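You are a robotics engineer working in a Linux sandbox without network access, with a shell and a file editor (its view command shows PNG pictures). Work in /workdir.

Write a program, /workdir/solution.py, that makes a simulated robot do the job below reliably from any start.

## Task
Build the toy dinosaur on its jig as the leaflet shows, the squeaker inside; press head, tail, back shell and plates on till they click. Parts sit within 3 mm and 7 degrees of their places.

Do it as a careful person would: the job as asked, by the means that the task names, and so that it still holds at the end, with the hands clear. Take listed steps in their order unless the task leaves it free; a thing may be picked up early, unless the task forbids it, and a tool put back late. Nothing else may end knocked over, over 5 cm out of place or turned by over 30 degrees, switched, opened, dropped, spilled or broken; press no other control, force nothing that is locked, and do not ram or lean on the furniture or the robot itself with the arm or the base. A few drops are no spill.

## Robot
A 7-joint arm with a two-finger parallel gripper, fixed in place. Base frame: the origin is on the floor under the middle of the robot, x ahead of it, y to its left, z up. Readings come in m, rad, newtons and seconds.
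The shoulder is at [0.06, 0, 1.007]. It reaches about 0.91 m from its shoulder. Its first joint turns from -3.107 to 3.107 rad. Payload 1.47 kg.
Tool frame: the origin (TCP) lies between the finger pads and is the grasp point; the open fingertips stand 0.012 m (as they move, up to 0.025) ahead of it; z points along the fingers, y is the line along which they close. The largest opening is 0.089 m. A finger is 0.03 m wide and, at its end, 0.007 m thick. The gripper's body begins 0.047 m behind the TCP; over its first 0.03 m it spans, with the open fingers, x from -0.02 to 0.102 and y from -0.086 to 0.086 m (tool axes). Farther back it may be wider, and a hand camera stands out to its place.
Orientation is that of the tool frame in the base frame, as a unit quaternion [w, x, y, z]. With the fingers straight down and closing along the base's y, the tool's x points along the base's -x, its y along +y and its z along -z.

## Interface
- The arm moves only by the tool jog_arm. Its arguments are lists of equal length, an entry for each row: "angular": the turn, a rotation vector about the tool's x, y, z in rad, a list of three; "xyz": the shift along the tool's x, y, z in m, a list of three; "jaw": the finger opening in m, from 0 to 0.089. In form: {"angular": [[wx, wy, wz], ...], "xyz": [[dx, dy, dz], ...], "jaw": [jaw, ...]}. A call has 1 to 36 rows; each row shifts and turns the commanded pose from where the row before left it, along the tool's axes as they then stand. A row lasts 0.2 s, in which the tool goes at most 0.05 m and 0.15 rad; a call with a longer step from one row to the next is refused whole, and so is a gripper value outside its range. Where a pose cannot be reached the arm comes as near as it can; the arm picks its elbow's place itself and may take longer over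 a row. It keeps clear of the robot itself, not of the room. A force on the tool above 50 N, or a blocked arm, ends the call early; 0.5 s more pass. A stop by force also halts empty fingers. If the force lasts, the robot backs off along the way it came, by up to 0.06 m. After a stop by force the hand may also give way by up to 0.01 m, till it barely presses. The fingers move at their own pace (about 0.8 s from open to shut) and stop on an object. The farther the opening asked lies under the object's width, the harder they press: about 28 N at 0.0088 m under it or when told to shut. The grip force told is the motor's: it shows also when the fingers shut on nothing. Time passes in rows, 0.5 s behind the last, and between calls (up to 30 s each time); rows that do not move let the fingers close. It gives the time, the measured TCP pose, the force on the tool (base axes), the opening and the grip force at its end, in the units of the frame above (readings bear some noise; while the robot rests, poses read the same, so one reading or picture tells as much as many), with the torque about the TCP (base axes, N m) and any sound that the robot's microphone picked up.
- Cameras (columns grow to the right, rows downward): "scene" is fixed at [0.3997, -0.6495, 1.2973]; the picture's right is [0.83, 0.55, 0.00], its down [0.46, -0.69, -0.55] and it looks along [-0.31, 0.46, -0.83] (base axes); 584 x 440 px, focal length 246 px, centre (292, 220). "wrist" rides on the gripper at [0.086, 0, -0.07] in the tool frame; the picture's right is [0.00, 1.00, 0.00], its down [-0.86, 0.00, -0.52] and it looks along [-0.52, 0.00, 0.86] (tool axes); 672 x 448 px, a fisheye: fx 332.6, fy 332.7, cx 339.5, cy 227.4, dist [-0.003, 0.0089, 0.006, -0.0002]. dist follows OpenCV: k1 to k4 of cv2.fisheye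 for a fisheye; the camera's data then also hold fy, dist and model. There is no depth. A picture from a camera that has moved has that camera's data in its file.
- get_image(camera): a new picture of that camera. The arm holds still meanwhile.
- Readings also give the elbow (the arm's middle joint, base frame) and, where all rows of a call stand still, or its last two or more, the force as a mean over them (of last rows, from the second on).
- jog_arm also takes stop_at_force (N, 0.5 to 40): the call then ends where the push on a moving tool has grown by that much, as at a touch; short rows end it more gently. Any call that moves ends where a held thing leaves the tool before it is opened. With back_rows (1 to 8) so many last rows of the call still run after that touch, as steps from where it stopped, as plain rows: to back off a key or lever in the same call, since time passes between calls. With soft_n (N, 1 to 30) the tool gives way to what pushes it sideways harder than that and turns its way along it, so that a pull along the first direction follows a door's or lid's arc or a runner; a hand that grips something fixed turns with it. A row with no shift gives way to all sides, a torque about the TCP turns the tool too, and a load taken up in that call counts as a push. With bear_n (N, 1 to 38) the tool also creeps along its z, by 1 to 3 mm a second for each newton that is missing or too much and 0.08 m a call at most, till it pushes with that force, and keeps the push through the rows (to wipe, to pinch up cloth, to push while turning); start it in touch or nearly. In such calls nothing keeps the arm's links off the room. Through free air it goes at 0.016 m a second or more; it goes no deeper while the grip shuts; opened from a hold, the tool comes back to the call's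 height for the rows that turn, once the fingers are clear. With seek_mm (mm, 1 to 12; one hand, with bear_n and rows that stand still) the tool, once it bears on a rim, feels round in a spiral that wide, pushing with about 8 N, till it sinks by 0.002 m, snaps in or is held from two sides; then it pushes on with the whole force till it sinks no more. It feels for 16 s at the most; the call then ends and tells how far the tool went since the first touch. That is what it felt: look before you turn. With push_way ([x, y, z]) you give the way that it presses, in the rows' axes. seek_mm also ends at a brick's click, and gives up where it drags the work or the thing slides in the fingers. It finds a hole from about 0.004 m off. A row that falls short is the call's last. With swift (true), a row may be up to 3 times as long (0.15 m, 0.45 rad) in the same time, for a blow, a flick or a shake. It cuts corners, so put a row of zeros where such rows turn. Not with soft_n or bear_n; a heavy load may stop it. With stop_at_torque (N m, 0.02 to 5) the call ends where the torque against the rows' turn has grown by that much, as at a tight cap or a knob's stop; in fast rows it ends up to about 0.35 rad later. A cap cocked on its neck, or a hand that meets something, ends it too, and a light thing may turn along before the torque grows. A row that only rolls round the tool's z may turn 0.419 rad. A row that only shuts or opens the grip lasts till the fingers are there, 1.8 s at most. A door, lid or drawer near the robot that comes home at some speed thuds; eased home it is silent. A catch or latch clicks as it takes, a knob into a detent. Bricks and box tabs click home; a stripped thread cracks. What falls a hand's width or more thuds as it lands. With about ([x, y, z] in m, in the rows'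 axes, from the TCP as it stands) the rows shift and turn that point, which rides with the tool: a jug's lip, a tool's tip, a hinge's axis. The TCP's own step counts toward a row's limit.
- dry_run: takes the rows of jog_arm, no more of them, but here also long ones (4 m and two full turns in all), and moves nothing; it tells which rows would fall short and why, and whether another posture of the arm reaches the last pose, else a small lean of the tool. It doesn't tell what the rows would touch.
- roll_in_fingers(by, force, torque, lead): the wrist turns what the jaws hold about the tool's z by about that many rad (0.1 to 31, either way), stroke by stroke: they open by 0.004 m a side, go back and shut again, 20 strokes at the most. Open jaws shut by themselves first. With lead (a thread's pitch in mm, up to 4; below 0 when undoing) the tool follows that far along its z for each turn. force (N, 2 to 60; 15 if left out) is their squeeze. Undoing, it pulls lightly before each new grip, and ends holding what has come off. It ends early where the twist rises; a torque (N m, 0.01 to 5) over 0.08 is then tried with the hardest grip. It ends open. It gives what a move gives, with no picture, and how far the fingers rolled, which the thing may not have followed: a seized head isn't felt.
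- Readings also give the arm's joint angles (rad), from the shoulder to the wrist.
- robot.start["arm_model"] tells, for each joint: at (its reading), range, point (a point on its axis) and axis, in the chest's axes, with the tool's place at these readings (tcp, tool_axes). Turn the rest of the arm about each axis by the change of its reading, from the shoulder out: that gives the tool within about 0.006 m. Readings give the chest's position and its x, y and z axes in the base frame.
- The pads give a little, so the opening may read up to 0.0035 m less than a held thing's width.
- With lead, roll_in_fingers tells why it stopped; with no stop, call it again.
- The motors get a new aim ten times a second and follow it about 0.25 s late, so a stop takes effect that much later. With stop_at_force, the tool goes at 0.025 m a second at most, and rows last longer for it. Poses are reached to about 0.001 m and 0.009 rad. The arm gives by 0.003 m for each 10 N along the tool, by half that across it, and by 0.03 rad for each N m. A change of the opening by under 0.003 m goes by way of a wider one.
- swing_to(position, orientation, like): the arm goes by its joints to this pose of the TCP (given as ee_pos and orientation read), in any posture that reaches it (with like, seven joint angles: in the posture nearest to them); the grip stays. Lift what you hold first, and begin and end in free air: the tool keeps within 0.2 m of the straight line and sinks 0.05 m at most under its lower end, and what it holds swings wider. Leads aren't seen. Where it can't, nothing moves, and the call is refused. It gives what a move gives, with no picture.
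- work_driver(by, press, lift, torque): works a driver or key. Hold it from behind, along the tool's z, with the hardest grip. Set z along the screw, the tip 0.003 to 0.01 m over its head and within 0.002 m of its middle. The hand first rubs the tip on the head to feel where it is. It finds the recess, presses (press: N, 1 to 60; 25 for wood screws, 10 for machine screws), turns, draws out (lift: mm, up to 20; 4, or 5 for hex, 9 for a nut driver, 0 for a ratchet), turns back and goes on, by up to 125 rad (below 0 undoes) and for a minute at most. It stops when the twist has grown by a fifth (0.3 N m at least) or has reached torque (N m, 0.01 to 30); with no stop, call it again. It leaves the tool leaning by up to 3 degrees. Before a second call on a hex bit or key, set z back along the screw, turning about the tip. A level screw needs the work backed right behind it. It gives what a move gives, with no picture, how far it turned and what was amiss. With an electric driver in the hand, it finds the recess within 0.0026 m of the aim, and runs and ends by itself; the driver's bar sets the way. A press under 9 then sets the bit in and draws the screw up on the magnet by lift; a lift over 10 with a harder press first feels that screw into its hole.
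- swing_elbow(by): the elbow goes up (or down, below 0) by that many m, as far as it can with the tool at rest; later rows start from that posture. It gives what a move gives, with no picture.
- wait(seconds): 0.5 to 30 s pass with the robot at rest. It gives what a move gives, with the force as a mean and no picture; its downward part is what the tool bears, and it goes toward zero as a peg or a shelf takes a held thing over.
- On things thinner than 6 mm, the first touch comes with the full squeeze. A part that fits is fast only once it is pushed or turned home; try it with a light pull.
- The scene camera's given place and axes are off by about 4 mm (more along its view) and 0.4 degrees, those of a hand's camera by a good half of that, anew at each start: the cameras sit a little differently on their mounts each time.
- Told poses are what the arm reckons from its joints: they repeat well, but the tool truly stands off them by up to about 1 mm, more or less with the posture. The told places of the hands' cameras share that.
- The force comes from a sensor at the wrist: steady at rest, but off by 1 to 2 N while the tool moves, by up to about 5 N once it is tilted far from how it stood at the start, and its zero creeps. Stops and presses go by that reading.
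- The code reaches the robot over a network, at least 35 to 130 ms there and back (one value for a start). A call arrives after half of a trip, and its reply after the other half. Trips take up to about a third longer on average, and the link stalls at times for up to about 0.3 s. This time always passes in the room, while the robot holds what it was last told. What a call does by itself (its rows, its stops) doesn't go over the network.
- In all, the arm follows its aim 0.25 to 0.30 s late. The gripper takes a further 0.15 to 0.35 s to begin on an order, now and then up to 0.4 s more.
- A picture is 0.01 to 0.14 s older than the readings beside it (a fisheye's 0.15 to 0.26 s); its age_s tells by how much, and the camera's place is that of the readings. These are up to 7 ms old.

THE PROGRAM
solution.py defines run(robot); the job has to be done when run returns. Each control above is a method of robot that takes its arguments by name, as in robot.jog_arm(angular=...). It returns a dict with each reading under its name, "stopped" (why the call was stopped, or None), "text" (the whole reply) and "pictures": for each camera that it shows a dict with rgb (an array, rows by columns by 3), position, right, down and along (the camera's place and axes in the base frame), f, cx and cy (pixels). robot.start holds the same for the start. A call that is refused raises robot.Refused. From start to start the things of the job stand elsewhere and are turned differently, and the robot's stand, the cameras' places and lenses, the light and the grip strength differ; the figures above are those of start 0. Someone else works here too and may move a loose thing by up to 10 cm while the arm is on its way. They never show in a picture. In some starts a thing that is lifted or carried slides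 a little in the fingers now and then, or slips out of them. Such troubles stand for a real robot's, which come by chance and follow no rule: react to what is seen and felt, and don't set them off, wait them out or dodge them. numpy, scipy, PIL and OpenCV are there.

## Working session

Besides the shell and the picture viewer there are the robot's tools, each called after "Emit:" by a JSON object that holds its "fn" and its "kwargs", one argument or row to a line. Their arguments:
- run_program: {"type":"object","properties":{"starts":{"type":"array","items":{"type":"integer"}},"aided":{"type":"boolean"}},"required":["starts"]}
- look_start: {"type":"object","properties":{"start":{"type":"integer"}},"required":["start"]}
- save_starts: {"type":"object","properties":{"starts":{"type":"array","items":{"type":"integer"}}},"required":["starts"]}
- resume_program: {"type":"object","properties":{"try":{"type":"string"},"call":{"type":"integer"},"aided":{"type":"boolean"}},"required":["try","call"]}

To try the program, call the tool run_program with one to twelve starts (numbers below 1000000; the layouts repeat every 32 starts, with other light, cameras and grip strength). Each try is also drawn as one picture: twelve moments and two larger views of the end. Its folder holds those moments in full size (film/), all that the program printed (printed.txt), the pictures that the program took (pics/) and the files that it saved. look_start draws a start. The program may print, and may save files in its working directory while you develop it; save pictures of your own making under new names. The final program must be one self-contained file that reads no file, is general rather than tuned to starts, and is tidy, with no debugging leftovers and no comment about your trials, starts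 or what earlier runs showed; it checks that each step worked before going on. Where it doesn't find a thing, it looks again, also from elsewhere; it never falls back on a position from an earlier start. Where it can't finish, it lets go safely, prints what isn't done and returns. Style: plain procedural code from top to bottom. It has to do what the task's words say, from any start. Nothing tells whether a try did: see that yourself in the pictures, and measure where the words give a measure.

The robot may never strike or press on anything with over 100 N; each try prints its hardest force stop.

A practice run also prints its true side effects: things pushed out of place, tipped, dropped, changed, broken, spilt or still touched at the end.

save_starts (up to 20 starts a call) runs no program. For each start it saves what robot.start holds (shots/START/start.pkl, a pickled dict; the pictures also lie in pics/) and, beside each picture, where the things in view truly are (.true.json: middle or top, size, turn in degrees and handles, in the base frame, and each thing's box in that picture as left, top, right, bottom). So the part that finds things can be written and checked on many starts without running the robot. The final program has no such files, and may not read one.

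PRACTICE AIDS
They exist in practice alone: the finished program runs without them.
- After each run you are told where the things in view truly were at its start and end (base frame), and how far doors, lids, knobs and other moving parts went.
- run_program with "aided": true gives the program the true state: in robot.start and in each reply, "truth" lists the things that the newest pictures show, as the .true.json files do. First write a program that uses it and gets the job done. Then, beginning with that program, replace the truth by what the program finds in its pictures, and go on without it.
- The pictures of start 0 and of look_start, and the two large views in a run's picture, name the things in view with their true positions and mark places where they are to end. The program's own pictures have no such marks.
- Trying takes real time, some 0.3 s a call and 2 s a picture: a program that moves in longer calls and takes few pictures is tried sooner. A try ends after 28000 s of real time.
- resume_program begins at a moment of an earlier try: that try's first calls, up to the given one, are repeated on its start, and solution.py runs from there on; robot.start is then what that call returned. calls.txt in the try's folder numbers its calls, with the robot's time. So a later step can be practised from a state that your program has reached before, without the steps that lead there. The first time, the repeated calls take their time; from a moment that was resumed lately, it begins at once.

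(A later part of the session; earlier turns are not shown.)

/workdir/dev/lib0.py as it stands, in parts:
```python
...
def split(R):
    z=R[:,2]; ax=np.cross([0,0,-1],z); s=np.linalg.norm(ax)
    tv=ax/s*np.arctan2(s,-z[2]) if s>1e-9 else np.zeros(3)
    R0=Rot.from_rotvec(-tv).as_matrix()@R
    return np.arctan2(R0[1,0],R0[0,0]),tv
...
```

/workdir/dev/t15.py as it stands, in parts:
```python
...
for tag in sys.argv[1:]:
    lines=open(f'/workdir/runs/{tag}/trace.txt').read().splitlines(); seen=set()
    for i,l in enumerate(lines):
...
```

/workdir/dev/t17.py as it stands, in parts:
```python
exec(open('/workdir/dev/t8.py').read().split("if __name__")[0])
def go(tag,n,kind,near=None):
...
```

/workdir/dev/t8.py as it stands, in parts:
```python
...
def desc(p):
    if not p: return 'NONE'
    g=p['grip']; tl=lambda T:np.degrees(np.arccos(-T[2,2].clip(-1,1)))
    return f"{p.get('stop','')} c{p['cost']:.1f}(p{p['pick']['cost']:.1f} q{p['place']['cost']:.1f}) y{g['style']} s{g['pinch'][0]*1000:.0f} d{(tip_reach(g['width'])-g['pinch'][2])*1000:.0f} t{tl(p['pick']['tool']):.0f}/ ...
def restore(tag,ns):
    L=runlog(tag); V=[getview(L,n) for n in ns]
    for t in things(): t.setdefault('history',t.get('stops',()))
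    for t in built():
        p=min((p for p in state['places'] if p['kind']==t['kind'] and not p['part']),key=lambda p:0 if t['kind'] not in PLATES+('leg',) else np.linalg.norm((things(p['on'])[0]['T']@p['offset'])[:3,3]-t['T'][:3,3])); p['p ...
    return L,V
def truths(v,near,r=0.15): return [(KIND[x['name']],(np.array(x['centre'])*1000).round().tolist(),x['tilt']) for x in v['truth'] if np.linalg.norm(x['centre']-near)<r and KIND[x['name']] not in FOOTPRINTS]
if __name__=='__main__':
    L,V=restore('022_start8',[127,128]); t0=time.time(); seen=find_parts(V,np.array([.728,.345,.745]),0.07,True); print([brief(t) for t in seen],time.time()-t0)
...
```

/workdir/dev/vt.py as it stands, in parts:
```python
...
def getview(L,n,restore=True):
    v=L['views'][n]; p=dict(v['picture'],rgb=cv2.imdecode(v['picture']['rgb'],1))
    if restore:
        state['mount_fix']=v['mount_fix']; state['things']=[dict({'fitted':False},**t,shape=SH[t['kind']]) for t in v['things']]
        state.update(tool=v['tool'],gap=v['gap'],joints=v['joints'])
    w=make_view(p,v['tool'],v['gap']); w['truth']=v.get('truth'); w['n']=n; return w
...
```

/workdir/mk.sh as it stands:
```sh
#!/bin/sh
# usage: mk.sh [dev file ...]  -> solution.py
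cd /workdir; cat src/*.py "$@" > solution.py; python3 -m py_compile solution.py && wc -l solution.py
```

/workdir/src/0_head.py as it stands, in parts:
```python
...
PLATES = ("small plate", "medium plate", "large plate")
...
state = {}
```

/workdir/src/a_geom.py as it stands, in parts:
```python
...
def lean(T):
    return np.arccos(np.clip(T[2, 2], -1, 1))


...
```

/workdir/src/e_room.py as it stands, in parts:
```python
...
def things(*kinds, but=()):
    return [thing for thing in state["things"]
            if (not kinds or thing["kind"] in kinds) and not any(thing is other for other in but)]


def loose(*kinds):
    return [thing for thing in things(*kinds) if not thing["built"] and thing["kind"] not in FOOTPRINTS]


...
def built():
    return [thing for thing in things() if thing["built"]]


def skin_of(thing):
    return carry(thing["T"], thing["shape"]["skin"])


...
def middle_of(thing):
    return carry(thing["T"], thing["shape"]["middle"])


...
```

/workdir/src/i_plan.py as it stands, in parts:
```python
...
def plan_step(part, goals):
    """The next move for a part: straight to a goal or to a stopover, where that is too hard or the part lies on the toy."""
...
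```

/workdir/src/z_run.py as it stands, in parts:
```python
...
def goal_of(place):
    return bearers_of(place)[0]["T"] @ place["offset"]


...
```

```bash
cd /workdir && python3 - <<'E'
import glob,re
for f in sorted(glob.glob('/workdir/runs/0[23][0-9]_start*/trace.txt')):
    r=int(f.split('/')[-2][:3])
    if r<25 or r==31: continue
    L=open(f).read().splitlines(); plan=None; forced=False; ev=[]
    for l in L:
        w=l.split()
        if w[3]=='plan_step': plan=l; forced=False; ev=[]
        if w[3]=='FORCED': forced=True
        if w[3] in('pick_up','aim','STOPPED','HEARD'): ev.append(w[0]+' '+(w[3] if w[3]!='STOPPED' else 'left' if 'left the' in l else 'stop')+(' '+' '.join(w[6:7]) if w[3]=='pick_up' else ''))
        if 'LOST' in l and not forced and plan: print(f.split('/')[-2],' '.join(plan.split()[4:]).replace(' m7',''),'|',' ; '.join(ev)[:90])
E
```

```text
025_start12 belly STAGE-tipped c17.6(p1.8 q0.9) y5 s-10 d9 t75/53 | 906s pick_up 71.6/57.3 ; 941s pick_up 58.8/59.0 ; 948s aim ; 988s pick_up 54.3/56.5 ; 994s
026_start129 tail c2.1(p0.1 q1.2) y0 s-6 d3 t15/15 | 513s pick_up 18.0/18.6 ; 514s left
026_start143 medium plate c0.7(p0.1 q0.4) y0 s-3 d7 t15/15 | 608s pick_up 9.9/10.0 ; 611s left
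026_start145 tail c1.7(p0.1 q1.4) y0 s-6 d5 t0/0 | 433s pick_up 18.0/18.6 ; 438s left
026_start148 small plate c6.9(p0.7 q1.5) y2.5 s-12 d4 t45/45 | 569s pick_up 16.0/15.8 ; 570s left
026_start148 small plate c11.0(p3.3 q2.9) y2.5 s-12 d2 t60/30 | 682s pick_up 16.0/15.8
029_start161 leg c0.0(p0.0 q0.0) y0 s0 d8 t0/0 | 237s pick_up 22.4/22.5 ; 241s aim ; 247s aim
029_start161 squeaker c0.1(p0.0 q0.0) y0 s0 d6 t0/0 | 442s pick_up 25.9/25.8 ; 445s left
029_start161 tail c2.6(p0.2 q1.3) y0 s3 d2 t15/15 | 734s pick_up 17.9/18.6 ; 735s HEARD ; 736s left
029_start171 tail c1.7(p0.1 q1.3) y0 s6 d5 t0/0 | 436s left ; 436s pick_up 18.0/18.6
030_start193 medium plate STAGE-lying c19.9(p1.8 q0.3) y2.5 s0 d2 t0/0 | 738s pick_up 19.0/19.2 ; 743s left
030_start196 head STAGE-upright c8.6(p0.9 q0.1) y4 s-3 d6 t10/10 | 406s pick_up 28.5/27.4 ; 407s left
030_start196 head c1.7(p0.1 q1.3) y0 s-6 d5 t0/0 | 508s left ; 508s pick_up 18.0/18.3
030_start196 tail c1.6(p0.1 q1.2) y0 s-6 d5 t0/0 | 625s left ; 625s pick_up 18.0/18.6
030_start196 back c0.7(p0.1 q0.1) y0 s0 d4 t0/0 | 742s pick_up 58.7/59.0 ; 744s left
030_start196 large plate c0.7(p0.2 q0.3) y0 s-6 d9 t0/0 | 937s pick_up 10.0/10.0 ; 941s HEARD ; 942s left
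030_start197 small plate c7.2(p0.4 q3.4) y2.5 s-3 d2 t30/30 | 568s pick_up 16.0/15.8 ; 576s HEARD ; 576s left
030_start211 tail c1.7(p0.0 q1.3) y0 s-6 d5 t0/0 | 506s left ; 506s pick_up 17.9/18.6
030_start214 back c2.0(p0.5 q0.1) y0 s6 d2 t15/15 | 537s pick_up 58.7/59.0 ; 540s left
030_start214 small plate c1.0(p0.1 q0.2) y0 s-8 d5 t15/15 | 987s pick_up 10.1/10.0 ; 990s left
032_start236 head c2.5(p0.1 q1.3) y0 s0 d2 t15/15 | 409s pick_up 17.9/18.3 ; 412s left
032_start236 medium plate STAGE-lying c19.8(p1.3 q0.4) y6 s-3 d3 t0/0 | 988s pick_up 35.9/36.0 ; 991s left
032_start243 tail c1.7(p0.0 q1.3) y0 s-6 d5 t0/0 | 457s pick_up 18.0/18.6 ; 458s left
032_start246 head c3.7(p0.1 q2.7) y0 s-6 d3 t15/15 | 425s pick_up 18.0/18.3 ; 430s left
032_start246 medium plate c0.7(p0.0 q0.0) y0 s-8 d7 t0/0 | 1171s pick_up 10.0/10.0 ; 1174s HEARD ; 1174s left ; 1174s left
035_start375 leg c0.3(p0.1 q0.2) y0 s0 d8 t15/15 | 252s pick_up 22.4/22.5 ; 253s left
```

```bash
cd /workdir && rm -rf src_v5 && cp -r src src_v5 && ./mk.sh && grep -nE "open\(|pickle|print\(|TODO|debug|trace|start [0-9]|truth" solution.py; awk 'length($0)>140' solution.py | wc -l
```

```text
2220 solution.py
1069:def match_footprint(kind, views):
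1126:        score, T = match_footprint(kind, views)
2209:        print("Not done: the jig was not found.")
2216:        print("Not done, not in place:", ", ".join(missing))
2218:        print("All parts are in place, but not every click was heard.")
2220:        print("The dinosaur is built.")
0
```

Emit:
{"fn": "run_program", "kwargs": {
  "starts": [416,417,418,419,420,421,422,423,424,425]
}}

```text
start 416: the program ran to its end; ended at 927 s after 667 calls; force stops 0; side effects: none; picture: runs/036_start416/film.png
truly, at the start (base frame, m): figure jig middle [0.41, -0.195, 0.75], turned -90.0 degrees; cream belly shell middle [0.378, 0.177, 0.763], turned -81.0 degrees; dinosaur leg middle [0.54, -0.151, 0.754], turned 140.0 degrees; dinosaur leg middle [0.293, -0.297, 0.754], turned -76.0 degrees; dinosaur leg middle [0.583, -0.644, 0.754], turned -153.0 degrees; dinosaur leg middle [0.254, -0.251, 0.754], turned 8.0 degrees; black squeaker middle [0.442, -0.589, 0.752], turned 140.0 degrees; dinosaur head middle [0.291, -0.127, 0.755], turned -153.0 degrees; dinosaur tail middle [0.254, 0.135, 0.755], turned 116.0 degrees; teal back shell middle [0.46, 0.187, 0.765], turned -87.0 degrees; small red back plate middle [0.493, -0.255, 0.754], turned -90.0 degrees; medium red back plate middle [0.492, -0.303, 0.758], turned -144.0 degrees; large red back plate middle [0.468, -0.455, 0.769], turned -90.0 degrees; medium red back plate middle [0.619, -0.431, 0.758], turned -116.0 degrees; small red back plate middle [0.565, -0.57, 0.754], turned -137.0 degrees; dinosaur leaflet middle [0.69, -0.146, 0.873], turned -93.0 degrees
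truly, at the end (base frame, m): figure jig middle [0.41, -0.195, 0.75], turned -90.0 degrees; cream belly shell middle [0.41, -0.196, 0.791], turned -90.0 degrees; dinosaur leg middle [0.394, -0.161, 0.768], turned 23.0 degrees; dinosaur head middle [0.41, -0.123, 0.809], turned -90.0 degrees; dinosaur tail middle [0.41, -0.271, 0.809], turned -90.0 degrees; teal back shell middle [0.41, -0.196, 0.824], turned -90.0 degrees; small red back plate middle [0.41, -0.152, 0.847], turned 91.0 degrees; medium red back plate middle [0.41, -0.173, 0.853], turned 90.0 degrees; large red back plate middle [0.41, -0.196, 0.856], turned -90.0 degrees; medium red back plate middle [0.41, -0.219, 0.853], turned -90.0 degrees; small red back plate middle [0.41, -0.24, 0.847], turned -90.0 degrees; dinosaur leaflet middle [0.69, -0.146, 0.873], turned -93.0 degrees; white parts board middle [0.41, -0.455, 0.749], turned -90.0 degrees
The dinosaur is built.

start 417: the program ran to its end; ended at 969 s after 690 calls; force stops 0; side effects: none; picture: runs/036_start417/film.png
truly, at the start (base frame, m): figure jig middle [0.534, 0.187, 0.75], turned -45.0 degrees; cream belly shell middle [0.263, 0.519, 0.763], turned -177.0 degrees; dinosaur leg middle [0.63, 0.322, 0.754], turned 19.0 degrees; dinosaur leg middle [0.758, 0.219, 0.754], turned 110.0 degrees; dinosaur leg middle [0.472, 0.118, 0.754], turned 139.0 degrees; dinosaur leg middle [0.785, 0.064, 0.757], turned -125.0 degrees; black squeaker middle [0.48, 0.023, 0.752], turned 19.0 degrees; dinosaur head middle [0.359, 0.44, 0.759], turned -18.0 degrees; dinosaur tail middle [0.452, 0.33, 0.759], turned -88.0 degrees; teal back shell middle [0.284, 0.234, 0.761], turned 105.0 degrees; small red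 back plate middle [0.658, 0.127, 0.754], turned -113.0 degrees; medium red back plate middle [0.626, 0.379, 0.758], turned -176.0 degrees; large red back plate middle [0.757, 0.036, 0.769], turned -44.0 degrees; small red back plate middle [0.885, -0.057, 0.754], turned 46.0 degrees; tray of dinosaur shells middle [0.355, 0.388, 0.747], turned -46.0 degrees
truly, at the end (base frame, m): figure jig middle [0.534, 0.187, 0.75], turned -45.0 degrees; cream belly shell middle [0.535, 0.187, 0.791], turned -45.0 degrees; dinosaur leg middle [0.499, 0.201, 0.768], turned 18.0 degrees; dinosaur head middle [0.483, 0.239, 0.809], turned -45.0 degrees; dinosaur tail middle [0.587, 0.134, 0.809], turned -45.0 degrees; teal back shell middle [0.534, 0.188, 0.824], turned -45.0 degrees; small red back plate middle [0.503, 0.219, 0.847], turned -44.0 degrees; medium red back plate middle [0.551, 0.171, 0.853], turned 132.0 degrees; large red back plate middle [0.534, 0.188, 0.856], turned -46.0 degrees; medium red back plate middle [0.518, 0.204, 0.853], turned 134.0 degrees; small red back plate middle [0.565, 0.156, 0.847], turned 135.0 degrees; tray of dinosaur shells middle [0.355, 0.388, 0.747], turned -46.0 degrees
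The dinosaur is built.

start 418: the program ran to its end; ended at 797 s after 586 calls; force stops 0; side effects: none; picture: runs/036_start418/film.png
truly, at the start (base frame, m): figure jig middle [0.46, -0.045, 0.75], turned -90.0 degrees; cream belly shell middle [0.437, 0.279, 0.763], turned 161.0 degrees; dinosaur leg middle [0.547, 0.022, 0.754], turned -151.0 degrees; dinosaur leg middle [0.352, -0.128, 0.754], turned -90.0 degrees; dinosaur leg middle [0.63, -0.508, 0.754], turned -161.0 degrees; dinosaur leg middle [0.557, -0.282, 0.757], turned 141.0 degrees; black squeaker middle [0.63, -0.23, 0.752], turned 173.0 degrees; dinosaur head middle [0.333, -0.017, 0.755], turned 65.0 degrees; dinosaur tail middle [0.623, 0.354, 0.755], turned -37.0 degrees; teal back shell middle [0.31, 0.127, 0.761], turned -54.0 degrees; small red back plate middle [0.429, -0.236, 0.76], turned -177.0 degrees; medium red back plate middle [0.572, -0.091, 0.758], turned 145.0 degrees; large red back plate middle [0.518, -0.305, 0.769], turned -90.0 degrees; medium red back plate middle [0.542, -0.376, 0.764], turned -54.0 degrees; small red back plate middle [0.561, -0.521, 0.754], turned -35.0 degrees; white parts board middle [0.46, -0.305, 0.749], turned -90.0 degrees
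truly, at the end (base frame, m): figure jig middle [0.46, -0.045, 0.75], turned -90.0 degrees; cream belly shell middle [0.46, -0.046, 0.791], turned -90.0 degrees; dinosaur leg middle [0.445, -0.011, 0.768], turned 176.0 degrees; dinosaur head middle [0.459, 0.027, 0.809], turned -89.0 degrees; dinosaur tail middle [0.46, -0.121, 0.809], turned -90.0 degrees; teal back shell middle [0.46, -0.046, 0.824], turned 90.0 degrees; small red back plate middle [0.46, -0.002, 0.847], turned -90.0 degrees; medium red back plate middle [0.46, -0.023, 0.853], turned 92.0 degrees; large red back plate middle [0.46, -0.046, 0.856], turned -90.0 degrees; medium red back plate middle [0.46, -0.069, 0.853], turned -90.0 degrees; small red back plate middle [0.46, -0.09, 0.847], turned 90.0 degrees; dinosaur leaflet middle [0.774, -0.036, 0.873], turned -92.0 degrees; white parts board middle [0.46, -0.305, 0.749], turned -90.0 degrees
The dinosaur is built.

start 419: the program ran to its end; ended at 801 s after 582 calls; force stops 0; side effects: none; picture: runs/036_start419/film.png
truly, at the start (base frame, m): figure jig middle [0.363, 0.291, 0.75], turned 133.0 degrees; cream belly shell middle [0.055, 0.568, 0.763], turned -108.0 degrees; dinosaur leg middle [0.528, 0.099, 0.76], turned -33.0 degrees; dinosaur leg middle [0.56, 0.353, 0.754], turned -42.0 degrees; dinosaur leg middle [0.387, 0.39, 0.754], turned 125.0 degrees; dinosaur leg middle [0.469, 0.341, 0.754], turned -69.0 degrees; black squeaker middle [0.746, 0.005, 0.752], turned -165.0 degrees; dinosaur head middle [0.455, 0.509, 0.755], turned 98.0 degrees; dinosaur tail middle [0.365, 0.565, 0.755], turned -94.0 degrees; teal back shell middle [0.272, 0.663, 0.761], turned 115.0 degrees; small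 red back plate middle [0.496, 0.309, 0.754], turned -148.0 degrees; medium red back plate middle [0.639, 0.374, 0.758], turned -109.0 degrees; large red back plate middle [0.617, 0.186, 0.769], turned -45.0 degrees; medium red back plate middle [0.776, 0.095, 0.758], turned 177.0 degrees; small red back plate middle [0.582, -0.043, 0.747], turned -110.0 degrees; tray of dinosaur shells middle [0.148, 0.543, 0.747], turned -63.0 degrees
truly, at the end (base frame, m): figure jig middle [0.363, 0.291, 0.75], turned 133.0 degrees; cream belly shell middle [0.363, 0.29, 0.791], turned 133.0 degrees; dinosaur leg middle [0.354, 0.328, 0.768], turned 124.0 degrees; dinosaur head middle [0.412, 0.237, 0.809], turned 133.0 degrees; dinosaur tail middle [0.311, 0.344, 0.809], turned 134.0 degrees; teal back shell middle [0.363, 0.29, 0.824], turned 133.0 degrees; small red back plate middle [0.333, 0.322, 0.847], turned -48.0 degrees; medium red back plate middle [0.348, 0.307, 0.853], turned -46.0 degrees; large red back plate middle [0.363, 0.29, 0.856], turned -46.0 degrees; medium red back plate middle [0.379, 0.273, 0.853], turned -48.0 degrees; small red back plate middle [0.393, 0.258, 0.847], turned -45.0 degrees; white parts board middle [0.576, 0.145, 0.749], turned -45.0 degrees
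The dinosaur is built.

start 420: the program ran to its end; ended at 912 s after 651 calls; force stops 0; side effects: none; picture: runs/036_start420/film.png
truly, at the start (base frame, m): figure jig middle [0.389, -0.254, 0.75], turned -178.0 degrees; cream belly shell middle [0.339, 0.047, 0.763], turned -100.0 degrees; dinosaur leg middle [0.573, -0.17, 0.754], turned 138.0 degrees; dinosaur leg middle [0.381, -0.347, 0.754], turned -139.0 degrees; dinosaur leg middle [0.359, -0.617, 0.754], turned 142.0 degrees; dinosaur leg middle [0.556, -0.499, 0.757], turned -52.0 degrees; black squeaker middle [0.425, -0.46, 0.758], turned -89.0 degrees; dinosaur head middle [0.476, -0.023, 0.759], turned 60.0 degrees; dinosaur tail middle [0.583, -0.034, 0.755], turned -89.0 degrees; teal back shell middle [0.484, 0.109, 0.765], turned -107.0 degrees; medium red back plate middle [0.636, -0.414, 0.758], turned -163.0 degrees; large red back plate middle [0.518, -0.505, 0.769], turned -90.0 degrees; medium red back plate middle [0.456, -0.5, 0.764], turned 32.0 degrees; small red back plate middle [0.638, -0.626, 0.754], turned 153.0 degrees; white parts board middle [0.46, -0.505, 0.749], turned -90.0 degrees
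truly, at the end (base frame, m): figure jig middle [0.389, -0.254, 0.75], turned -178.0 degrees; cream belly shell middle [0.389, -0.254, 0.791], turned -178.0 degrees; dinosaur leg middle [0.423, -0.237, 0.768], turned -118.0 degrees; dinosaur leg middle [0.355, -0.236, 0.768], turned -105.0 degrees; dinosaur head middle [0.462, -0.252, 0.809], turned -178.0 degrees; dinosaur tail middle [0.314, -0.256, 0.809], turned -178.0 degrees; teal back shell middle [0.39, -0.254, 0.824], turned -178.0 degrees; small red back plate middle [0.346, -0.255, 0.847], turned 1.0 degrees; medium red back plate middle [0.413, -0.253, 0.853], turned -178.0 degrees; large red back plate middle [0.39, -0.254, 0.856], turned -178.0 degrees; medium red back plate middle [0.367, -0.254, 0.853], turned 1.0 degrees; small red back plate middle [0.434, -0.253, 0.847], turned 1.0 degrees; white parts board middle [0.46, -0.505, 0.749], turned -90.0 degrees
The dinosaur is built.

start 421: the program ran to its end; ended at 956 s after 604 calls; force stops 0; side effects: none; picture: runs/036_start421/film.png
truly, at the start (base frame, m): figure jig middle [0.428, 0.293, 0.75], turned -45.0 degrees; cream belly shell middle [0.174, 0.387, 0.763], turned -106.0 degrees; dinosaur leg middle [0.707, 0.218, 0.754], turned 106.0 degrees; dinosaur leg middle [0.652, 0.271, 0.754], turned 137.0 degrees; dinosaur leg middle [0.491, 0.369, 0.754], turned 95.0 degrees; dinosaur leg middle [0.552, 0.331, 0.754], turned 31.0 degrees; black squeaker middle [0.67, 0.192, 0.755], turned 36.0 degrees; dinosaur head middle [0.35, 0.161, 0.755], turned 156.0 degrees; dinosaur tail middle [0.269, 0.235, 0.755], turned 99.0 degrees; teal back shell middle [0.177, 0.568, 0.765], turned -43.0 degrees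; small red back plate middle [0.524, 0.213, 0.754], turned -119.0 degrees; medium red back plate middle [0.58, 0.267, 0.758], turned 107.0 degrees; large red back plate middle [0.653, 0.15, 0.769], turned -45.0 degrees; medium red back plate middle [0.713, -0.021, 0.758], turned 138.0 degrees; small red back plate middle [0.88, 0.093, 0.754], turned -80.0 degrees; white parts board middle [0.612, 0.109, 0.749], turned -45.0 degrees
truly, at the end (base frame, m): figure jig middle [0.428, 0.293, 0.75], turned -45.0 degrees; cream belly shell middle [0.428, 0.293, 0.791], turned -45.0 degrees; dinosaur head middle [0.377, 0.345, 0.809], turned -45.0 degrees; dinosaur tail middle [0.481, 0.24, 0.809], turned -45.0 degrees; teal back shell middle [0.428, 0.294, 0.824], turned 135.0 degrees; small red back plate middle [0.524, 0.213, 0.754], turned -119.0 degrees; medium red back plate middle [0.444, 0.277, 0.853], turned -46.0 degrees; large red back plate middle [0.428, 0.294, 0.856], turned -45.0 degrees; medium red back plate middle [0.412, 0.31, 0.853], turned 134.0 degrees; small red back plate middle [0.459, 0.262, 0.847], turned 135.0 degrees; white parts board middle [0.612, 0.11, 0.749], turned -45.0 degrees
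Not done, not in place: small plate

start 422: the program ran to its end; ended at 849 s after 620 calls; force stops 0; side effects: none; picture: runs/036_start422/film.png
truly, at the start (base frame, m): figure jig middle [0.502, -0.045, 0.75], turned -172.0 degrees; cream belly shell middle [0.351, 0.291, 0.762], turned -110.0 degrees; dinosaur leg middle [0.334, -0.46, 0.754], turned 145.0 degrees; dinosaur leg middle [0.587, -0.4, 0.754], turned -59.0 degrees; dinosaur leg middle [0.487, -0.177, 0.754], turned 18.0 degrees; dinosaur leg middle [0.572, -0.346, 0.754], turned -27.0 degrees; black squeaker middle [0.478, -0.306, 0.758], turned -170.0 degrees; dinosaur head middle [0.32, -0.171, 0.755], turned 134.0 degrees; dinosaur tail middle [0.313, 0.135, 0.755], turned -70.0 degrees; teal back shell middle [0.614, 0.231, 0.761], turned 96.0 degrees; small red back plate middle [0.423, -0.203, 0.754], turned 104.0 degrees; medium red back plate middle [0.323, -0.28, 0.758], turned -128.0 degrees; large red back plate middle [0.518, -0.355, 0.769], turned -90.0 degrees; medium red back plate middle [0.395, -0.516, 0.758], turned -133.0 degrees; small red back plate middle [0.512, -0.537, 0.754], turned 25.0 degrees; tray of dinosaur shells middle [0.46, 0.195, 0.747], turned -90.0 degrees
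truly, at the end (base frame, m): figure jig middle [0.502, -0.045, 0.75], turned -172.0 degrees; cream belly shell middle [0.501, -0.045, 0.791], turned -172.0 degrees; dinosaur leg middle [0.465, -0.031, 0.768], turned -35.0 degrees; dinosaur head middle [0.573, -0.035, 0.809], turned -172.0 degrees; dinosaur tail middle [0.427, -0.056, 0.809], turned -173.0 degrees; teal back shell middle [0.501, -0.045, 0.824], turned 8.0 degrees; small red back plate middle [0.458, -0.052, 0.847], turned -171.0 degrees; medium red back plate middle [0.524, -0.042, 0.853], turned -170.0 degrees; large red back plate middle [0.501, -0.045, 0.856], turned 8.0 degrees; medium red back plate middle [0.479, -0.049, 0.853], turned 9.0 degrees; small red back plate middle [0.545, -0.039, 0.847], turned -170.0 degrees; tray of dinosaur shells middle [0.46, 0.195, 0.747], turned -90.0 degrees; dinosaur leaflet middle [0.808, -0.126, 0.873], turned -80.0 degrees
The dinosaur is built.

start 423: the program ran to its end; ended at 835 s after 621 calls; force stops 0; side effects: none; picture: runs/036_start423/film.png
truly, at the start (base frame, m): figure jig middle [0.46, -0.195, 0.75], turned -90.0 degrees; cream belly shell middle [0.347, -0.027, 0.762], turned -173.0 degrees; dinosaur leg middle [0.577, -0.316, 0.754], turned -105.0 degrees; dinosaur leg middle [0.606, -0.548, 0.754], turned 104.0 degrees; dinosaur leg middle [0.346, -0.288, 0.754], turned 96.0 degrees; dinosaur leg middle [0.45, -0.588, 0.754], turned 59.0 degrees; black squeaker middle [0.343, -0.134, 0.752], turned -158.0 degrees; dinosaur head middle [0.311, 0.075, 0.755], turned -82.0 degrees; dinosaur tail middle [0.653, 0.287, 0.755], turned 122.0 degrees; teal back shell middle [0.497, 0.021, 0.766],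 turned -177.0 degrees; small red back plate middle [0.562, -0.398, 0.754], turned -90.0 degrees; medium red back plate middle [0.528, -0.324, 0.758], turned 151.0 degrees; large red back plate middle [0.518, -0.455, 0.769], turned -90.0 degrees; medium red back plate middle [0.673, -0.587, 0.758], turned -174.0 degrees; small red back plate middle [0.374, -0.633, 0.754], turned 137.0 degrees; tray of dinosaur shells middle [0.46, 0.095, 0.747], turned -90.0 degrees
truly, at the end (base frame, m): figure jig middle [0.46, -0.195, 0.75], turned -90.0 degrees; cream belly shell middle [0.459, -0.195, 0.791], turned -90.0 degrees; dinosaur leg middle [0.441, -0.229, 0.768], turned 116.0 degrees; dinosaur leg middle [0.479, -0.229, 0.768], turned 80.0 degrees; dinosaur head middle [0.459, -0.122, 0.809], turned -89.0 degrees; dinosaur tail middle [0.46, -0.27, 0.809], turned -90.0 degrees; teal back shell middle [0.459, -0.195, 0.824], turned 90.0 degrees; small red back plate middle [0.46, -0.239, 0.847], turned -90.0 degrees; medium red back plate middle [0.459, -0.172, 0.853], turned 91.0 degrees; large red back plate middle [0.459, -0.195, 0.856], turned -90.0 degrees; medium red back plate middle [0.459, -0.218, 0.853], turned -90.0 degrees; small red back plate middle [0.459, -0.151, 0.847], turned 90.0 degrees; dinosaur leaflet middle [0.736, -0.177, 0.873], turned -97.0 degrees; white parts board middle [0.46, -0.455, 0.749], turned -90.0 degrees
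The dinosaur is built.

start 424: the program ran to its end; ended at 1102 s after 743 calls; force stops 0; side effects: none; picture: runs/036_start424/film.png
truly, at the start (base frame, m): figure jig middle [0.527, 0.307, 0.75], turned -87.0 degrees; cream belly shell middle [0.375, 0.219, 0.759], turned 142.0 degrees; dinosaur leg middle [0.635, -0.015, 0.751], turned -46.0 degrees; dinosaur leg middle [0.879, 0.005, 0.754], turned -51.0 degrees; dinosaur leg middle [0.551, 0.067, 0.751], turned 135.0 degrees; dinosaur leg middle [0.506, 0.101, 0.754], turned 4.0 degrees; black squeaker middle [0.649, -0.061, 0.752], turned -49.0 degrees; dinosaur head middle [0.274, 0.319, 0.755], turned 176.0 degrees; dinosaur tail middle [0.49, 0.551, 0.755], turned 150.0 degrees; teal back shell middle [0.211, 0.575, 0.765], turned 84.0 degrees; small red back plate middle [0.724, 0.267, 0.754], turned 33.0 degrees; medium red back plate middle [0.67, 0.367, 0.758], turned -77.0 degrees; large red back plate middle [0.723, 0.15, 0.769], turned -45.0 degrees; medium red back plate middle [0.799, 0.05, 0.758], turned -32.0 degrees; small red back plate middle [0.852, 0.168, 0.754], turned -67.0 degrees; tray of dinosaur shells middle [0.271, 0.54, 0.747], turned -42.0 degrees
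truly, at the end (base frame, m): figure jig middle [0.527, 0.307, 0.75], turned -87.0 degrees; cream belly shell middle [0.527, 0.307, 0.791], turned -86.0 degrees; dinosaur leg middle [0.51, 0.34, 0.768], turned -151.0 degrees; dinosaur leg middle [0.51, 0.272, 0.768], turned 32.0 degrees; dinosaur head middle [0.523, 0.379, 0.809], turned -86.0 degrees; dinosaur tail middle [0.532, 0.232, 0.809], turned -86.0 degrees; teal back shell middle [0.527, 0.307, 0.824], turned 94.0 degrees; small red back plate middle [0.524, 0.351, 0.847], turned -87.0 degrees; medium red back plate middle [0.529, 0.284, 0.853], turned -87.0 degrees; large red back plate middle [0.527, 0.307, 0.856], turned -86.0 degrees; medium red back plate middle [0.526, 0.33, 0.853], turned -86.0 degrees; small red back plate middle [0.53, 0.263, 0.847], turned 94.0 degrees
The dinosaur is built.

start 425: the program ran to its end; ended at 867 s after 613 calls; force stops 0; side effects: none; picture: runs/036_start425/film.png
truly, at the start (base frame, m): figure jig middle [0.481, 0.307, 0.75], turned 89.0 degrees; cream belly shell middle [0.092, 0.48, 0.759], turned 136.0 degrees; dinosaur leg middle [0.819, 0.005, 0.754], turned -32.0 degrees; dinosaur leg middle [0.732, 0.094, 0.76], turned -116.0 degrees; dinosaur leg middle [0.808, 0.239, 0.754], turned 77.0 degrees; dinosaur leg middle [0.68, -0.041, 0.754], turned 141.0 degrees; black squeaker middle [0.841, 0.141, 0.752], turned -66.0 degrees; dinosaur head middle [0.165, 0.543, 0.759], turned -43.0 degrees; dinosaur tail middle [0.457, 0.546, 0.755], turned 86.0 degrees; teal back shell middle [0.243, 0.609, 0.765], turned -48.0 degrees; small red back plate middle [0.67, 0.337, 0.754], turned -138.0 degrees; medium red back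 plate middle [0.61, 0.232, 0.764], turned -18.0 degrees; large red back plate middle [0.688, 0.186, 0.769], turned -45.0 degrees; medium red back plate middle [0.657, 0.115, 0.764], turned -121.0 degrees; small red back plate middle [0.699, 0.06, 0.76], turned 71.0 degrees; white parts board middle [0.647, 0.145, 0.749], turned -45.0 degrees
truly, at the end (base frame, m): figure jig middle [0.481, 0.307, 0.75], turned 89.0 degrees; cream belly shell middle [0.481, 0.307, 0.791], turned 89.0 degrees; dinosaur leg middle [0.463, 0.341, 0.768], turned -167.0 degrees; dinosaur head middle [0.479, 0.235, 0.809], turned 88.0 degrees; dinosaur tail middle [0.483, 0.382, 0.809], turned 88.0 degrees; teal back shell middle [0.481, 0.307, 0.824], turned -91.0 degrees; small red back plate middle [0.48, 0.263, 0.847], turned -91.0 degrees; medium red back plate middle [0.481, 0.284, 0.853], turned 90.0 degrees; large red back plate middle [0.481, 0.307, 0.856], turned -91.0 degrees; medium red back plate middle [0.482, 0.33, 0.853], turned -91.0 degrees; small red back plate middle [0.482, 0.351, 0.847], turned 90.0 degrees; white parts board middle [0.648, 0.145, 0.749], turned -45.0 degrees
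The dinosaur is built.
```

```bash
cd /workdir && cat > dev/t18.py <<'E'
exec(open('/workdir/dev/t8.py').read().split("if __name__")[0])
import re
tags={}
for f in sorted(glob.glob('/workdir/runs/0[23][0-9]_start*/trace.txt')):
    t=f.split('/')[-2]
    if int(t[:3]) in(22,24,26,29,30,34) and 'built' in open(f.replace('trace','printed')).read(): tags[int(t.split('start')[1])%32]=t
if sys.argv[1]=='0': print('missing',[k for k in range(32) if k not in tags])
for lay,tag in sorted(tags.items())[int(sys.argv[1])::2]:
    for l in open(f'/workdir/runs/{tag}/trace.txt'):
        m=re.match(r'\d+s c\d+ v(\d+) plan_step (\w+ plate|back|tail) (.*)',l)
        if not m: continue
        L,V=restore(tag,[int(m.group(1))]) if 'L' not in globals() or cur!=tag else (L,None)
        if V is None:
            for p in state['places']: p['part']=None
            getview(L,int(m.group(1)))
            for t in things(): t.setdefault('history',t.get('stops',()))
            for t in built():
                p=min((p for p in state['places'] if p['kind']==t['kind'] and not p['part']),key=lambda p:0 if t['kind'] not in PLATES+('leg',) else np.linalg.norm((things(p['on'])[0]['T']@p['offset'])[:3,3]-t['T'][:3,3])); p['part']=t
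        cur=tag
        c=loose(m.group(2))
        if not c: continue
        part=min(c,key=lambda t:np.linalg.norm((middle_of(t)-state['tool'][:3,3])[:2]))
        d=cKDTree(np.vstack([skin_of(t) for t in built()])[:,:2]).query(skin_of(part)[:,:2])[0].min()*1000
        if d>55: continue
        goals=[goal_of([p for p in state['places'] if not p['part']][0])]
        print(lay,m.group(2)[:5],f'd{d:.0f} L{np.degrees(lean(part["T"])):.0f}',m.group(3).split(' m')[0],'|',desc(plan_step(part,goals)),flush=True)
E
(OMP_NUM_THREADS=1 python3 dev/t18.py 0 > /tmp/a0 2>&1 & OMP_NUM_THREADS=1 python3 dev/t18.py 1 > /tmp/a1 2>&1; wait); cat /tmp/a0 /tmp/a1 | sort -t'd' -k1,1n | cut -c1-130
```

```text
0 small d50 L0 c0.4(p0.2 q0.1) y0 s0 d5 t15/15 |  c0.2(p0.1 q0.1) y0 s0 d5 t15/15 m7
missing [22]
1 small d31 L0 c1.0(p0.1 q0.1) y0 s8 d5 t15/15 |  c0.9(p0.1 q0.1) y0 s8 d5 t15/15 m7
1 tail d6 L2 c2.1(p0.1 q1.2) y0 s-6 d3 t15/15 |  c2.1(p0.1 q1.2) y0 s-6 d3 t15/15 m7
5 small d1 L0 c4.1(p2.9 q0.1) y0 s-10 d5 t15/15 | NONE
5 small d1 L0 c4.3(p3.1 q0.1) y0 s-10 d5 t15/15 | NONE
7 mediu d50 L0 c0.9(p0.0 q0.5) y0 s6 d7 t0/0 |  c0.8(p0.0 q0.5) y0 s6 d7 t0/0 m7
13 mediu d23 L0 c0.7(p0.1 q0.3) y0 s6 d7 t0/0 |  c0.6(p0.0 q0.3) y0 s6 d7 t0/0 m7
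17 small d0 L11 STAGE-slot c5.0(p0.0 q0.2) y0 s-8 d5 t11/0 | slot c5.0(p0.0 q0.2) y0 s-8 d5 t11/0 m7
19 small d24 L0 c1.1(p0.1 q0.4) y0 s-8 d5 t0/0 |  c1.0(p0.0 q0.4) y0 s-8 d5 t0/0 m7
20 small d37 L0 c1.0(p0.1 q0.5) y0 s-6 d5 t0/0 |  c1.0(p0.0 q0.3) y0 s-8 d5 t0/0 m7
20 small d46 L90 STAGE-lying c21.7(p3.1 q0.6) y6 s-3 d3 t0/0 | lying c21.8(p2.9 q0.6) y6 s-6 d3 t0/0 m7
29 mediu d37 L90 STAGE-lying c20.6(p2.1 q0.5) y6 s-3 d3 t0/0 | lying c23.3(p4.8 q0.5) y6 s0 d3 t0/0 m7
29 small d54 L0 c0.4(p0.1 q0.2) y0 s0 d5 t15/15 |  c0.3(p0.1 q0.2) y0 s0 d5 t15/15 m7
```

```bash
cd /workdir && wc -l src/*.py && cat mk.sh && cat src/z_run.py
```

```text
   101 src/0_head.py
    59 src/a_geom.py
   180 src/b_shapes.py
   268 src/c_vision.py
    69 src/d_arm.py
   150 src/e_room.py
   194 src/f_motion.py
   150 src/g_survey.py
   264 src/h_parts.py
   286 src/i_plan.py
   228 src/j_handle.py
   271 src/z_run.py
  2220 total
#!/bin/sh
# usage: mk.sh [dev file ...]  -> solution.py
cd /workdir; cat src/*.py "$@" > solution.py; python3 -m py_compile solution.py && wc -l solution.py


# ---------------------------------------------------------------- the job

def set_up(robot):
    note(robot.start)
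    picture = robot.start["pictures"]["wrist"]
    state.update(robot=robot, jaw=WIDE_OPEN, mount_fix=np.eye(4), mat=mat_colour(picture["rgb"]), calibrated=False,
                 shapes=build_shapes(), things=[], held=None, last_seen=None, last_views=[], lost_at=None, upset=False,
                 arm={name: np.array(value) for name, value in robot.start["arm_model"].items()},
                 chest=np.array(robot.start["chest position"]), mount=inverse(state["tool"]) @ told_camera(picture))
    state["shoulder"] = state["chest"] + state["arm"]["point"][0]
    state["table_height"] = state["shoulder"][2] - SHOULDER_HEIGHT
    state["places"] = [{"step": step, "kind": kind, "on": bearer, "offset": flat_pose(x * MM, y * MM, z * MM, np.radians(yaw)),
                        "part": None, "failures": 0} for step, kind, bearer, x, y, z, yaw in PLACES]


def survey():
    """Finds the table, what stands on it and which way the jig points, and corrects the camera on the jig."""
    for _ in range(3):
        views = first_look()
        if not views:
            break
        find_big_things(views)
        near = []
        for tilts in ((0,), (0,), (0,), (0.6, -0.4, 0.35)) if things("jig") else ():
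            near += filter(None, [look_at(things("jig")[0]["T"][:3, 3], near, 0.22, tilts)])
        if len(near) > 1 and calibrate(near):
            for view in views + near:
                view["open"] = open_pixels(view)
            jig = things("jig")[0]
            jig["T"] = right_way_round("jig", jig["T"], near)[0]
            for thing in things("tray", "board", "leaflet"):
                thing["T"] = fit_flat(thing["kind"], thing["T"], views)[0]
            find_parts(views, state["table"][:3, 3], 0.72, False)
            return True
        state["mount_fix"] = np.eye(4)
    return False


def searches(kind):
    """Ever wider ways to look for a part that isn't where it was; each turn of the loop does one."""
    set_jaw(WIDE_OPEN)
    yield find_parts(overview(travel), state["table"][:3, 3], 0.72, False)
    for x, y in ((0, 0.07), (0.09, 0.03), (0, -0.07), (-0.09, -0.03)):
        yield inspect(carry(things("jig")[0]["T"], [x, y, 0.025]), kind, 0.1)
    depth, width = state["table_size"] - 0.13
    for x in np.linspace(-depth, depth, 3):
        for y in np.linspace(-width, width, 5):
            yield inspect(carry(state["table"], [x, y, 0.015]), kind, 0.17)


def promise(thing, kind):
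    """How much a loose thing is worth going to for a part of this kind; one that lies on the jig comes first."""
    near_jig = thing["quality"] > 0.6 and over_jig(middle_of(thing))
    return (thing["likeness"].get(kind, 0) + (thing["kind"] == kind) * (0.3 + 0.8 * near_jig) + 0.1 * (thing is state["last_seen"])
            + (0.2 if thing["sure"] else -0.1 * thing["looks"]) - 0.25 * thing["failures"])


def find(kind):
    """A loose part of this kind, just seen from close by; None if there is none to be found."""
    wider, least, colour = searches(kind), 0.55, state["shapes"][kind]["colour"]
    for _ in range(70):
        if state["lost_at"] is not None:
            point, state["lost_at"] = state["lost_at"], None
            inspect(point, kind, 0.16)
            state["last_seen"] = None
        likely = [thing for thing in loose(*PARTS_BY_COLOUR[colour]) if not thing["sure"] and thing["looks"] == 0
                  or thing["kind"] == kind and (thing["looks"] < 2 or thing["fitted"] and thing["quality"] > least)]
        if not likely:
            if next(wider, False) is False:
                if least == 0:
                    break
                least = 0
            continue
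        part = max(likely, key=lambda thing: promise(thing, kind))
        if part is state["last_seen"] and part["kind"] == kind and (part["sure"] or part["looks"] > 1):
            return part
        point, known = middle_of(part), part["sure"] or not part["fitted"] and part["quality"] > 0.55
        part["fitted"] = False
        seen = inspect(point, kind)
        if seen is None or np.linalg.norm(middle_of(seen) - point) > 0.03:
            part["looks"] += 1
            state["lost_at"] = point if known else None
    return None


def bearers_of(place):
    """What a place is on, with the parts already built beside it."""
    beside = [other["part"] for other in state["places"] if other["on"] == place["on"] and other["part"] and other is not place]
    return [thing for thing in toy() if thing["kind"] == place["on"]] + beside


def borne(place):
    return any(thing["kind"] == place["on"] for thing in toy())


def goal_of(place):
    return bearers_of(place)[0]["T"] @ place["offset"]


def filled(*kinds):
    return [place for place in state["places"] if place["part"] and (not kinds or place["kind"] in kinds)]


def all_clicked():
    return state["clicks"] >= len(filled(*CLICKING))


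def look_over(point, bearers, screens):
    """Two pictures of a point on the toy. The toy's pose is corrected by what they show of the bearers."""
    set_jaw(WIDE_OPEN)
    views = []
    for _ in range(2):
        views += filter(None, [look_at(point, views, 0.18)])
    motion = locate(bearers, views, screens)
    for thing in toy() if motion is not None else ():
        thing["T"] = motion @ thing["T"]
    return views


def colour_shown(shape, T, views, screens):
    """The share of a part's outline that has the part's colour just inside it."""
    inside = [np.zeros(1)]
    for view in views:
        line = contour(shape, T, view, screens)
        inside.append(sample(view["maps"][shape["colour"]], line["uv"] - 3 * line["normal"])[line["outline"]])
    return np.concatenate(inside).mean()


def sits(part, place, views):
    """How a part sits: "home", "near" enough to be pressed home, or "away". Its pose is brought up to date."""
    kind, shape, goal = part["kind"], part["shape"], goal_of(place)
    screens, sway, found = members(thing for thing in toy() if thing is not part), 0.002 / shape["radius"], []
    for high in (0, 3, 7):
        start = shifted(goal, UP * high * MM)
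        motion, quality = fit([(shape, start)], views, [0.002] * 3 + [sway] * 3, widths=(5, 3, 2, 1.5, 1, 1), screens=screens)
        found.append((quality - 0.01 * high, motion @ start))
    quality, T = max(found, key=lambda match: match[0])
    off = (carry(T, shape["middle"]) - carry(goal, shape["middle"])) / MM
    askew = lean(inverse(goal) @ T) if kind in ROUND else np.linalg.norm(turn_vector(inverse(goal) @ T))
    slack = 2 if kind in CLICKING else 1
    if (quality < 0.45 or np.linalg.norm(off[:2]) > 2.5 * slack or abs(off[2]) > 9 or askew > 0.2 * slack
            or colour_shown(shape, T, views, screens) < 0.3 or kind in MARKS and mark_seen(kind, T, views) < -0.5 and not part["built"]):
        return "away"
    part["T"] = flat_pose(*T[:3, 3], heading(T))
    return "home" if np.linalg.norm(off) < 2.3 and askew < 0.09 else "near"


def check(place):
    """Looks at a part in its place and presses it where it isn't home. One that is elsewhere counts as loose again."""
    part = place["part"]
    for presses in range(3):
        verdict = sits(part, place, look_over(middle_of(part), bearers_of(place), members([part])))
        if verdict == "home" or verdict == "near" and part["kind"] in CLICKING and all_clicked():
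            return
        if verdict == "away" and presses:
            break
        if verdict == "near" and presses < 2:
            press(part)
    place.update(part=None, failures=place["failures"] + 1)
    part.update(built=False, sure=False, fitted=False, looks=0)
    state["lost_at"] = middle_of(part)


def occupy(place, part):
    """Counts a part as built in, presses it till it clicks and checks it. Parts that rode along on it keep their places."""
    place["part"], part["built"] = part, True
    for rider in filled():
        if rider["step"] > place["step"] and borne(rider):
            rider["part"]["T"] = goal_of(rider)
    if part["kind"] in CLICKING and not all_clicked():
        press(part)
    check(place)


def look_over_toy():
    jig, top = things("jig")[0], max(thing["T"][2, 3] for thing in toy())
    return look_over(np.append(jig["T"][:2, 3], top + 0.015), [jig], [])


def after_fall(kind):
    """Looks whether a part has fallen onto the toy, or even into its place."""
    views = look_over_toy()
    for place in [place for place in state["places"] if place["kind"] == kind and place["part"] is None]:
        part = new_thing(kind, goal_of(place))
        if sits(part, place, views) != "away":
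            state["things"].append(part)
            state["lost_at"] = None
            return occupy(place, part)
    if any(part["kind"] == kind and part["sure"] and over_jig(middle_of(part))
           for part in find_parts(views, middle_of(things("jig")[0]), 0.13, True, kind)):
        state["lost_at"] = None


def review(step):
    """Checks all that can be seen of the toy as far as it is built, since one part may have disturbed another."""
    views, state["upset"] = look_over_toy(), False
    for place in filled():
        shown = place["step"] <= step and borne(place) and not filled(COVERED_BY.get(place["kind"]))
        if shown and sits(place["part"], place, views) != "home":
            check(place)
    for place in filled(*CLICKING)[::-1]:
        if place["step"] == step and not all_clicked():
            press(place["part"])


def fill(places):
    """Makes one move toward filling one of these places, which all take the same kind of part."""
    part = find(places[0]["kind"])
    if part and state["upset"] and not on_toy(part):
        return review(places[0]["step"])
    plan = part and plan_for(part, [goal_of(place) for place in places])
    if plan and "stroke" in plan:
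        places[0]["failures"] += 0.25
        return stroke_over(part, plan)
    state.update(last_seen=None, clicks=min(state["clicks"], len(filled(*CLICKING))))
    if not plan:
        places[0]["failures"] += 1 if part else MOST_FAILURES
        if part:
            part["failures"] += 1
            state["things"] = things(but=[thing for thing in loose() if over_jig(middle_of(thing)) and thing is not part])
        return
    place = min(places, key=lambda place: np.linalg.norm(goal_of(place)[:3, 3] - plan["place"]["goal"][:3, 3]))
    state["upset"] = on_toy(part)
    if not (pick_up(part, plan["grip"], plan["pick"]) and deliver(part, plan["place"], plan.get("bearers", bearers_of(place)))):
        place["failures"] += 1
        part["failures"] += 1
        if state["held"]:
            state["upset"] = True
            if not give_up(part):
                after_fall(part["kind"])
    elif "stop" in plan:
        place["failures"] += 0.25
        part.update(history=part["history"] + (plan["stop"],), failures=-1, looks=0)
    else:
        occupy(place, part)


def build():
    """Fills the places in the leaflet's order. The toy is reviewed after each step of several parts."""
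    for _ in range(MOST_MOVES):
        empty = [place for place in state["places"] if place["part"] is None]
        if not empty or empty[0]["failures"] >= MOST_FAILURES:
            return
        places = [place for place in state["places"] if place["step"] == empty[0]["step"]]
        try:
            fill([place for place in empty if place is empty[0] or place["kind"] == empty[0]["kind"] == "leg"])
            if (len(places) > 1 or state["upset"]) and all(place["part"] for place in places):
                review(empty[0]["step"])
        except state["robot"].Refused:
            empty[0]["failures"] += 1
            if state["held"]:
                give_up(state["held"])


def run(robot):
    set_up(robot)
    if not survey():
        print("Not done: the jig was not found.")
        return
    build()
    set_jaw(WIDE_OPEN)
    travel(*overlook(bearing(state["tool"][:3, 3]), 0.5))
    missing = [place["kind"] for place in state["places"] if place["part"] is None]
    if missing:
        print("Not done, not in place:", ", ".join(missing))
    elif not all_clicked():
        print("All parts are in place, but not every click was heard.")
    else:
        print("The dinosaur is built.")
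```

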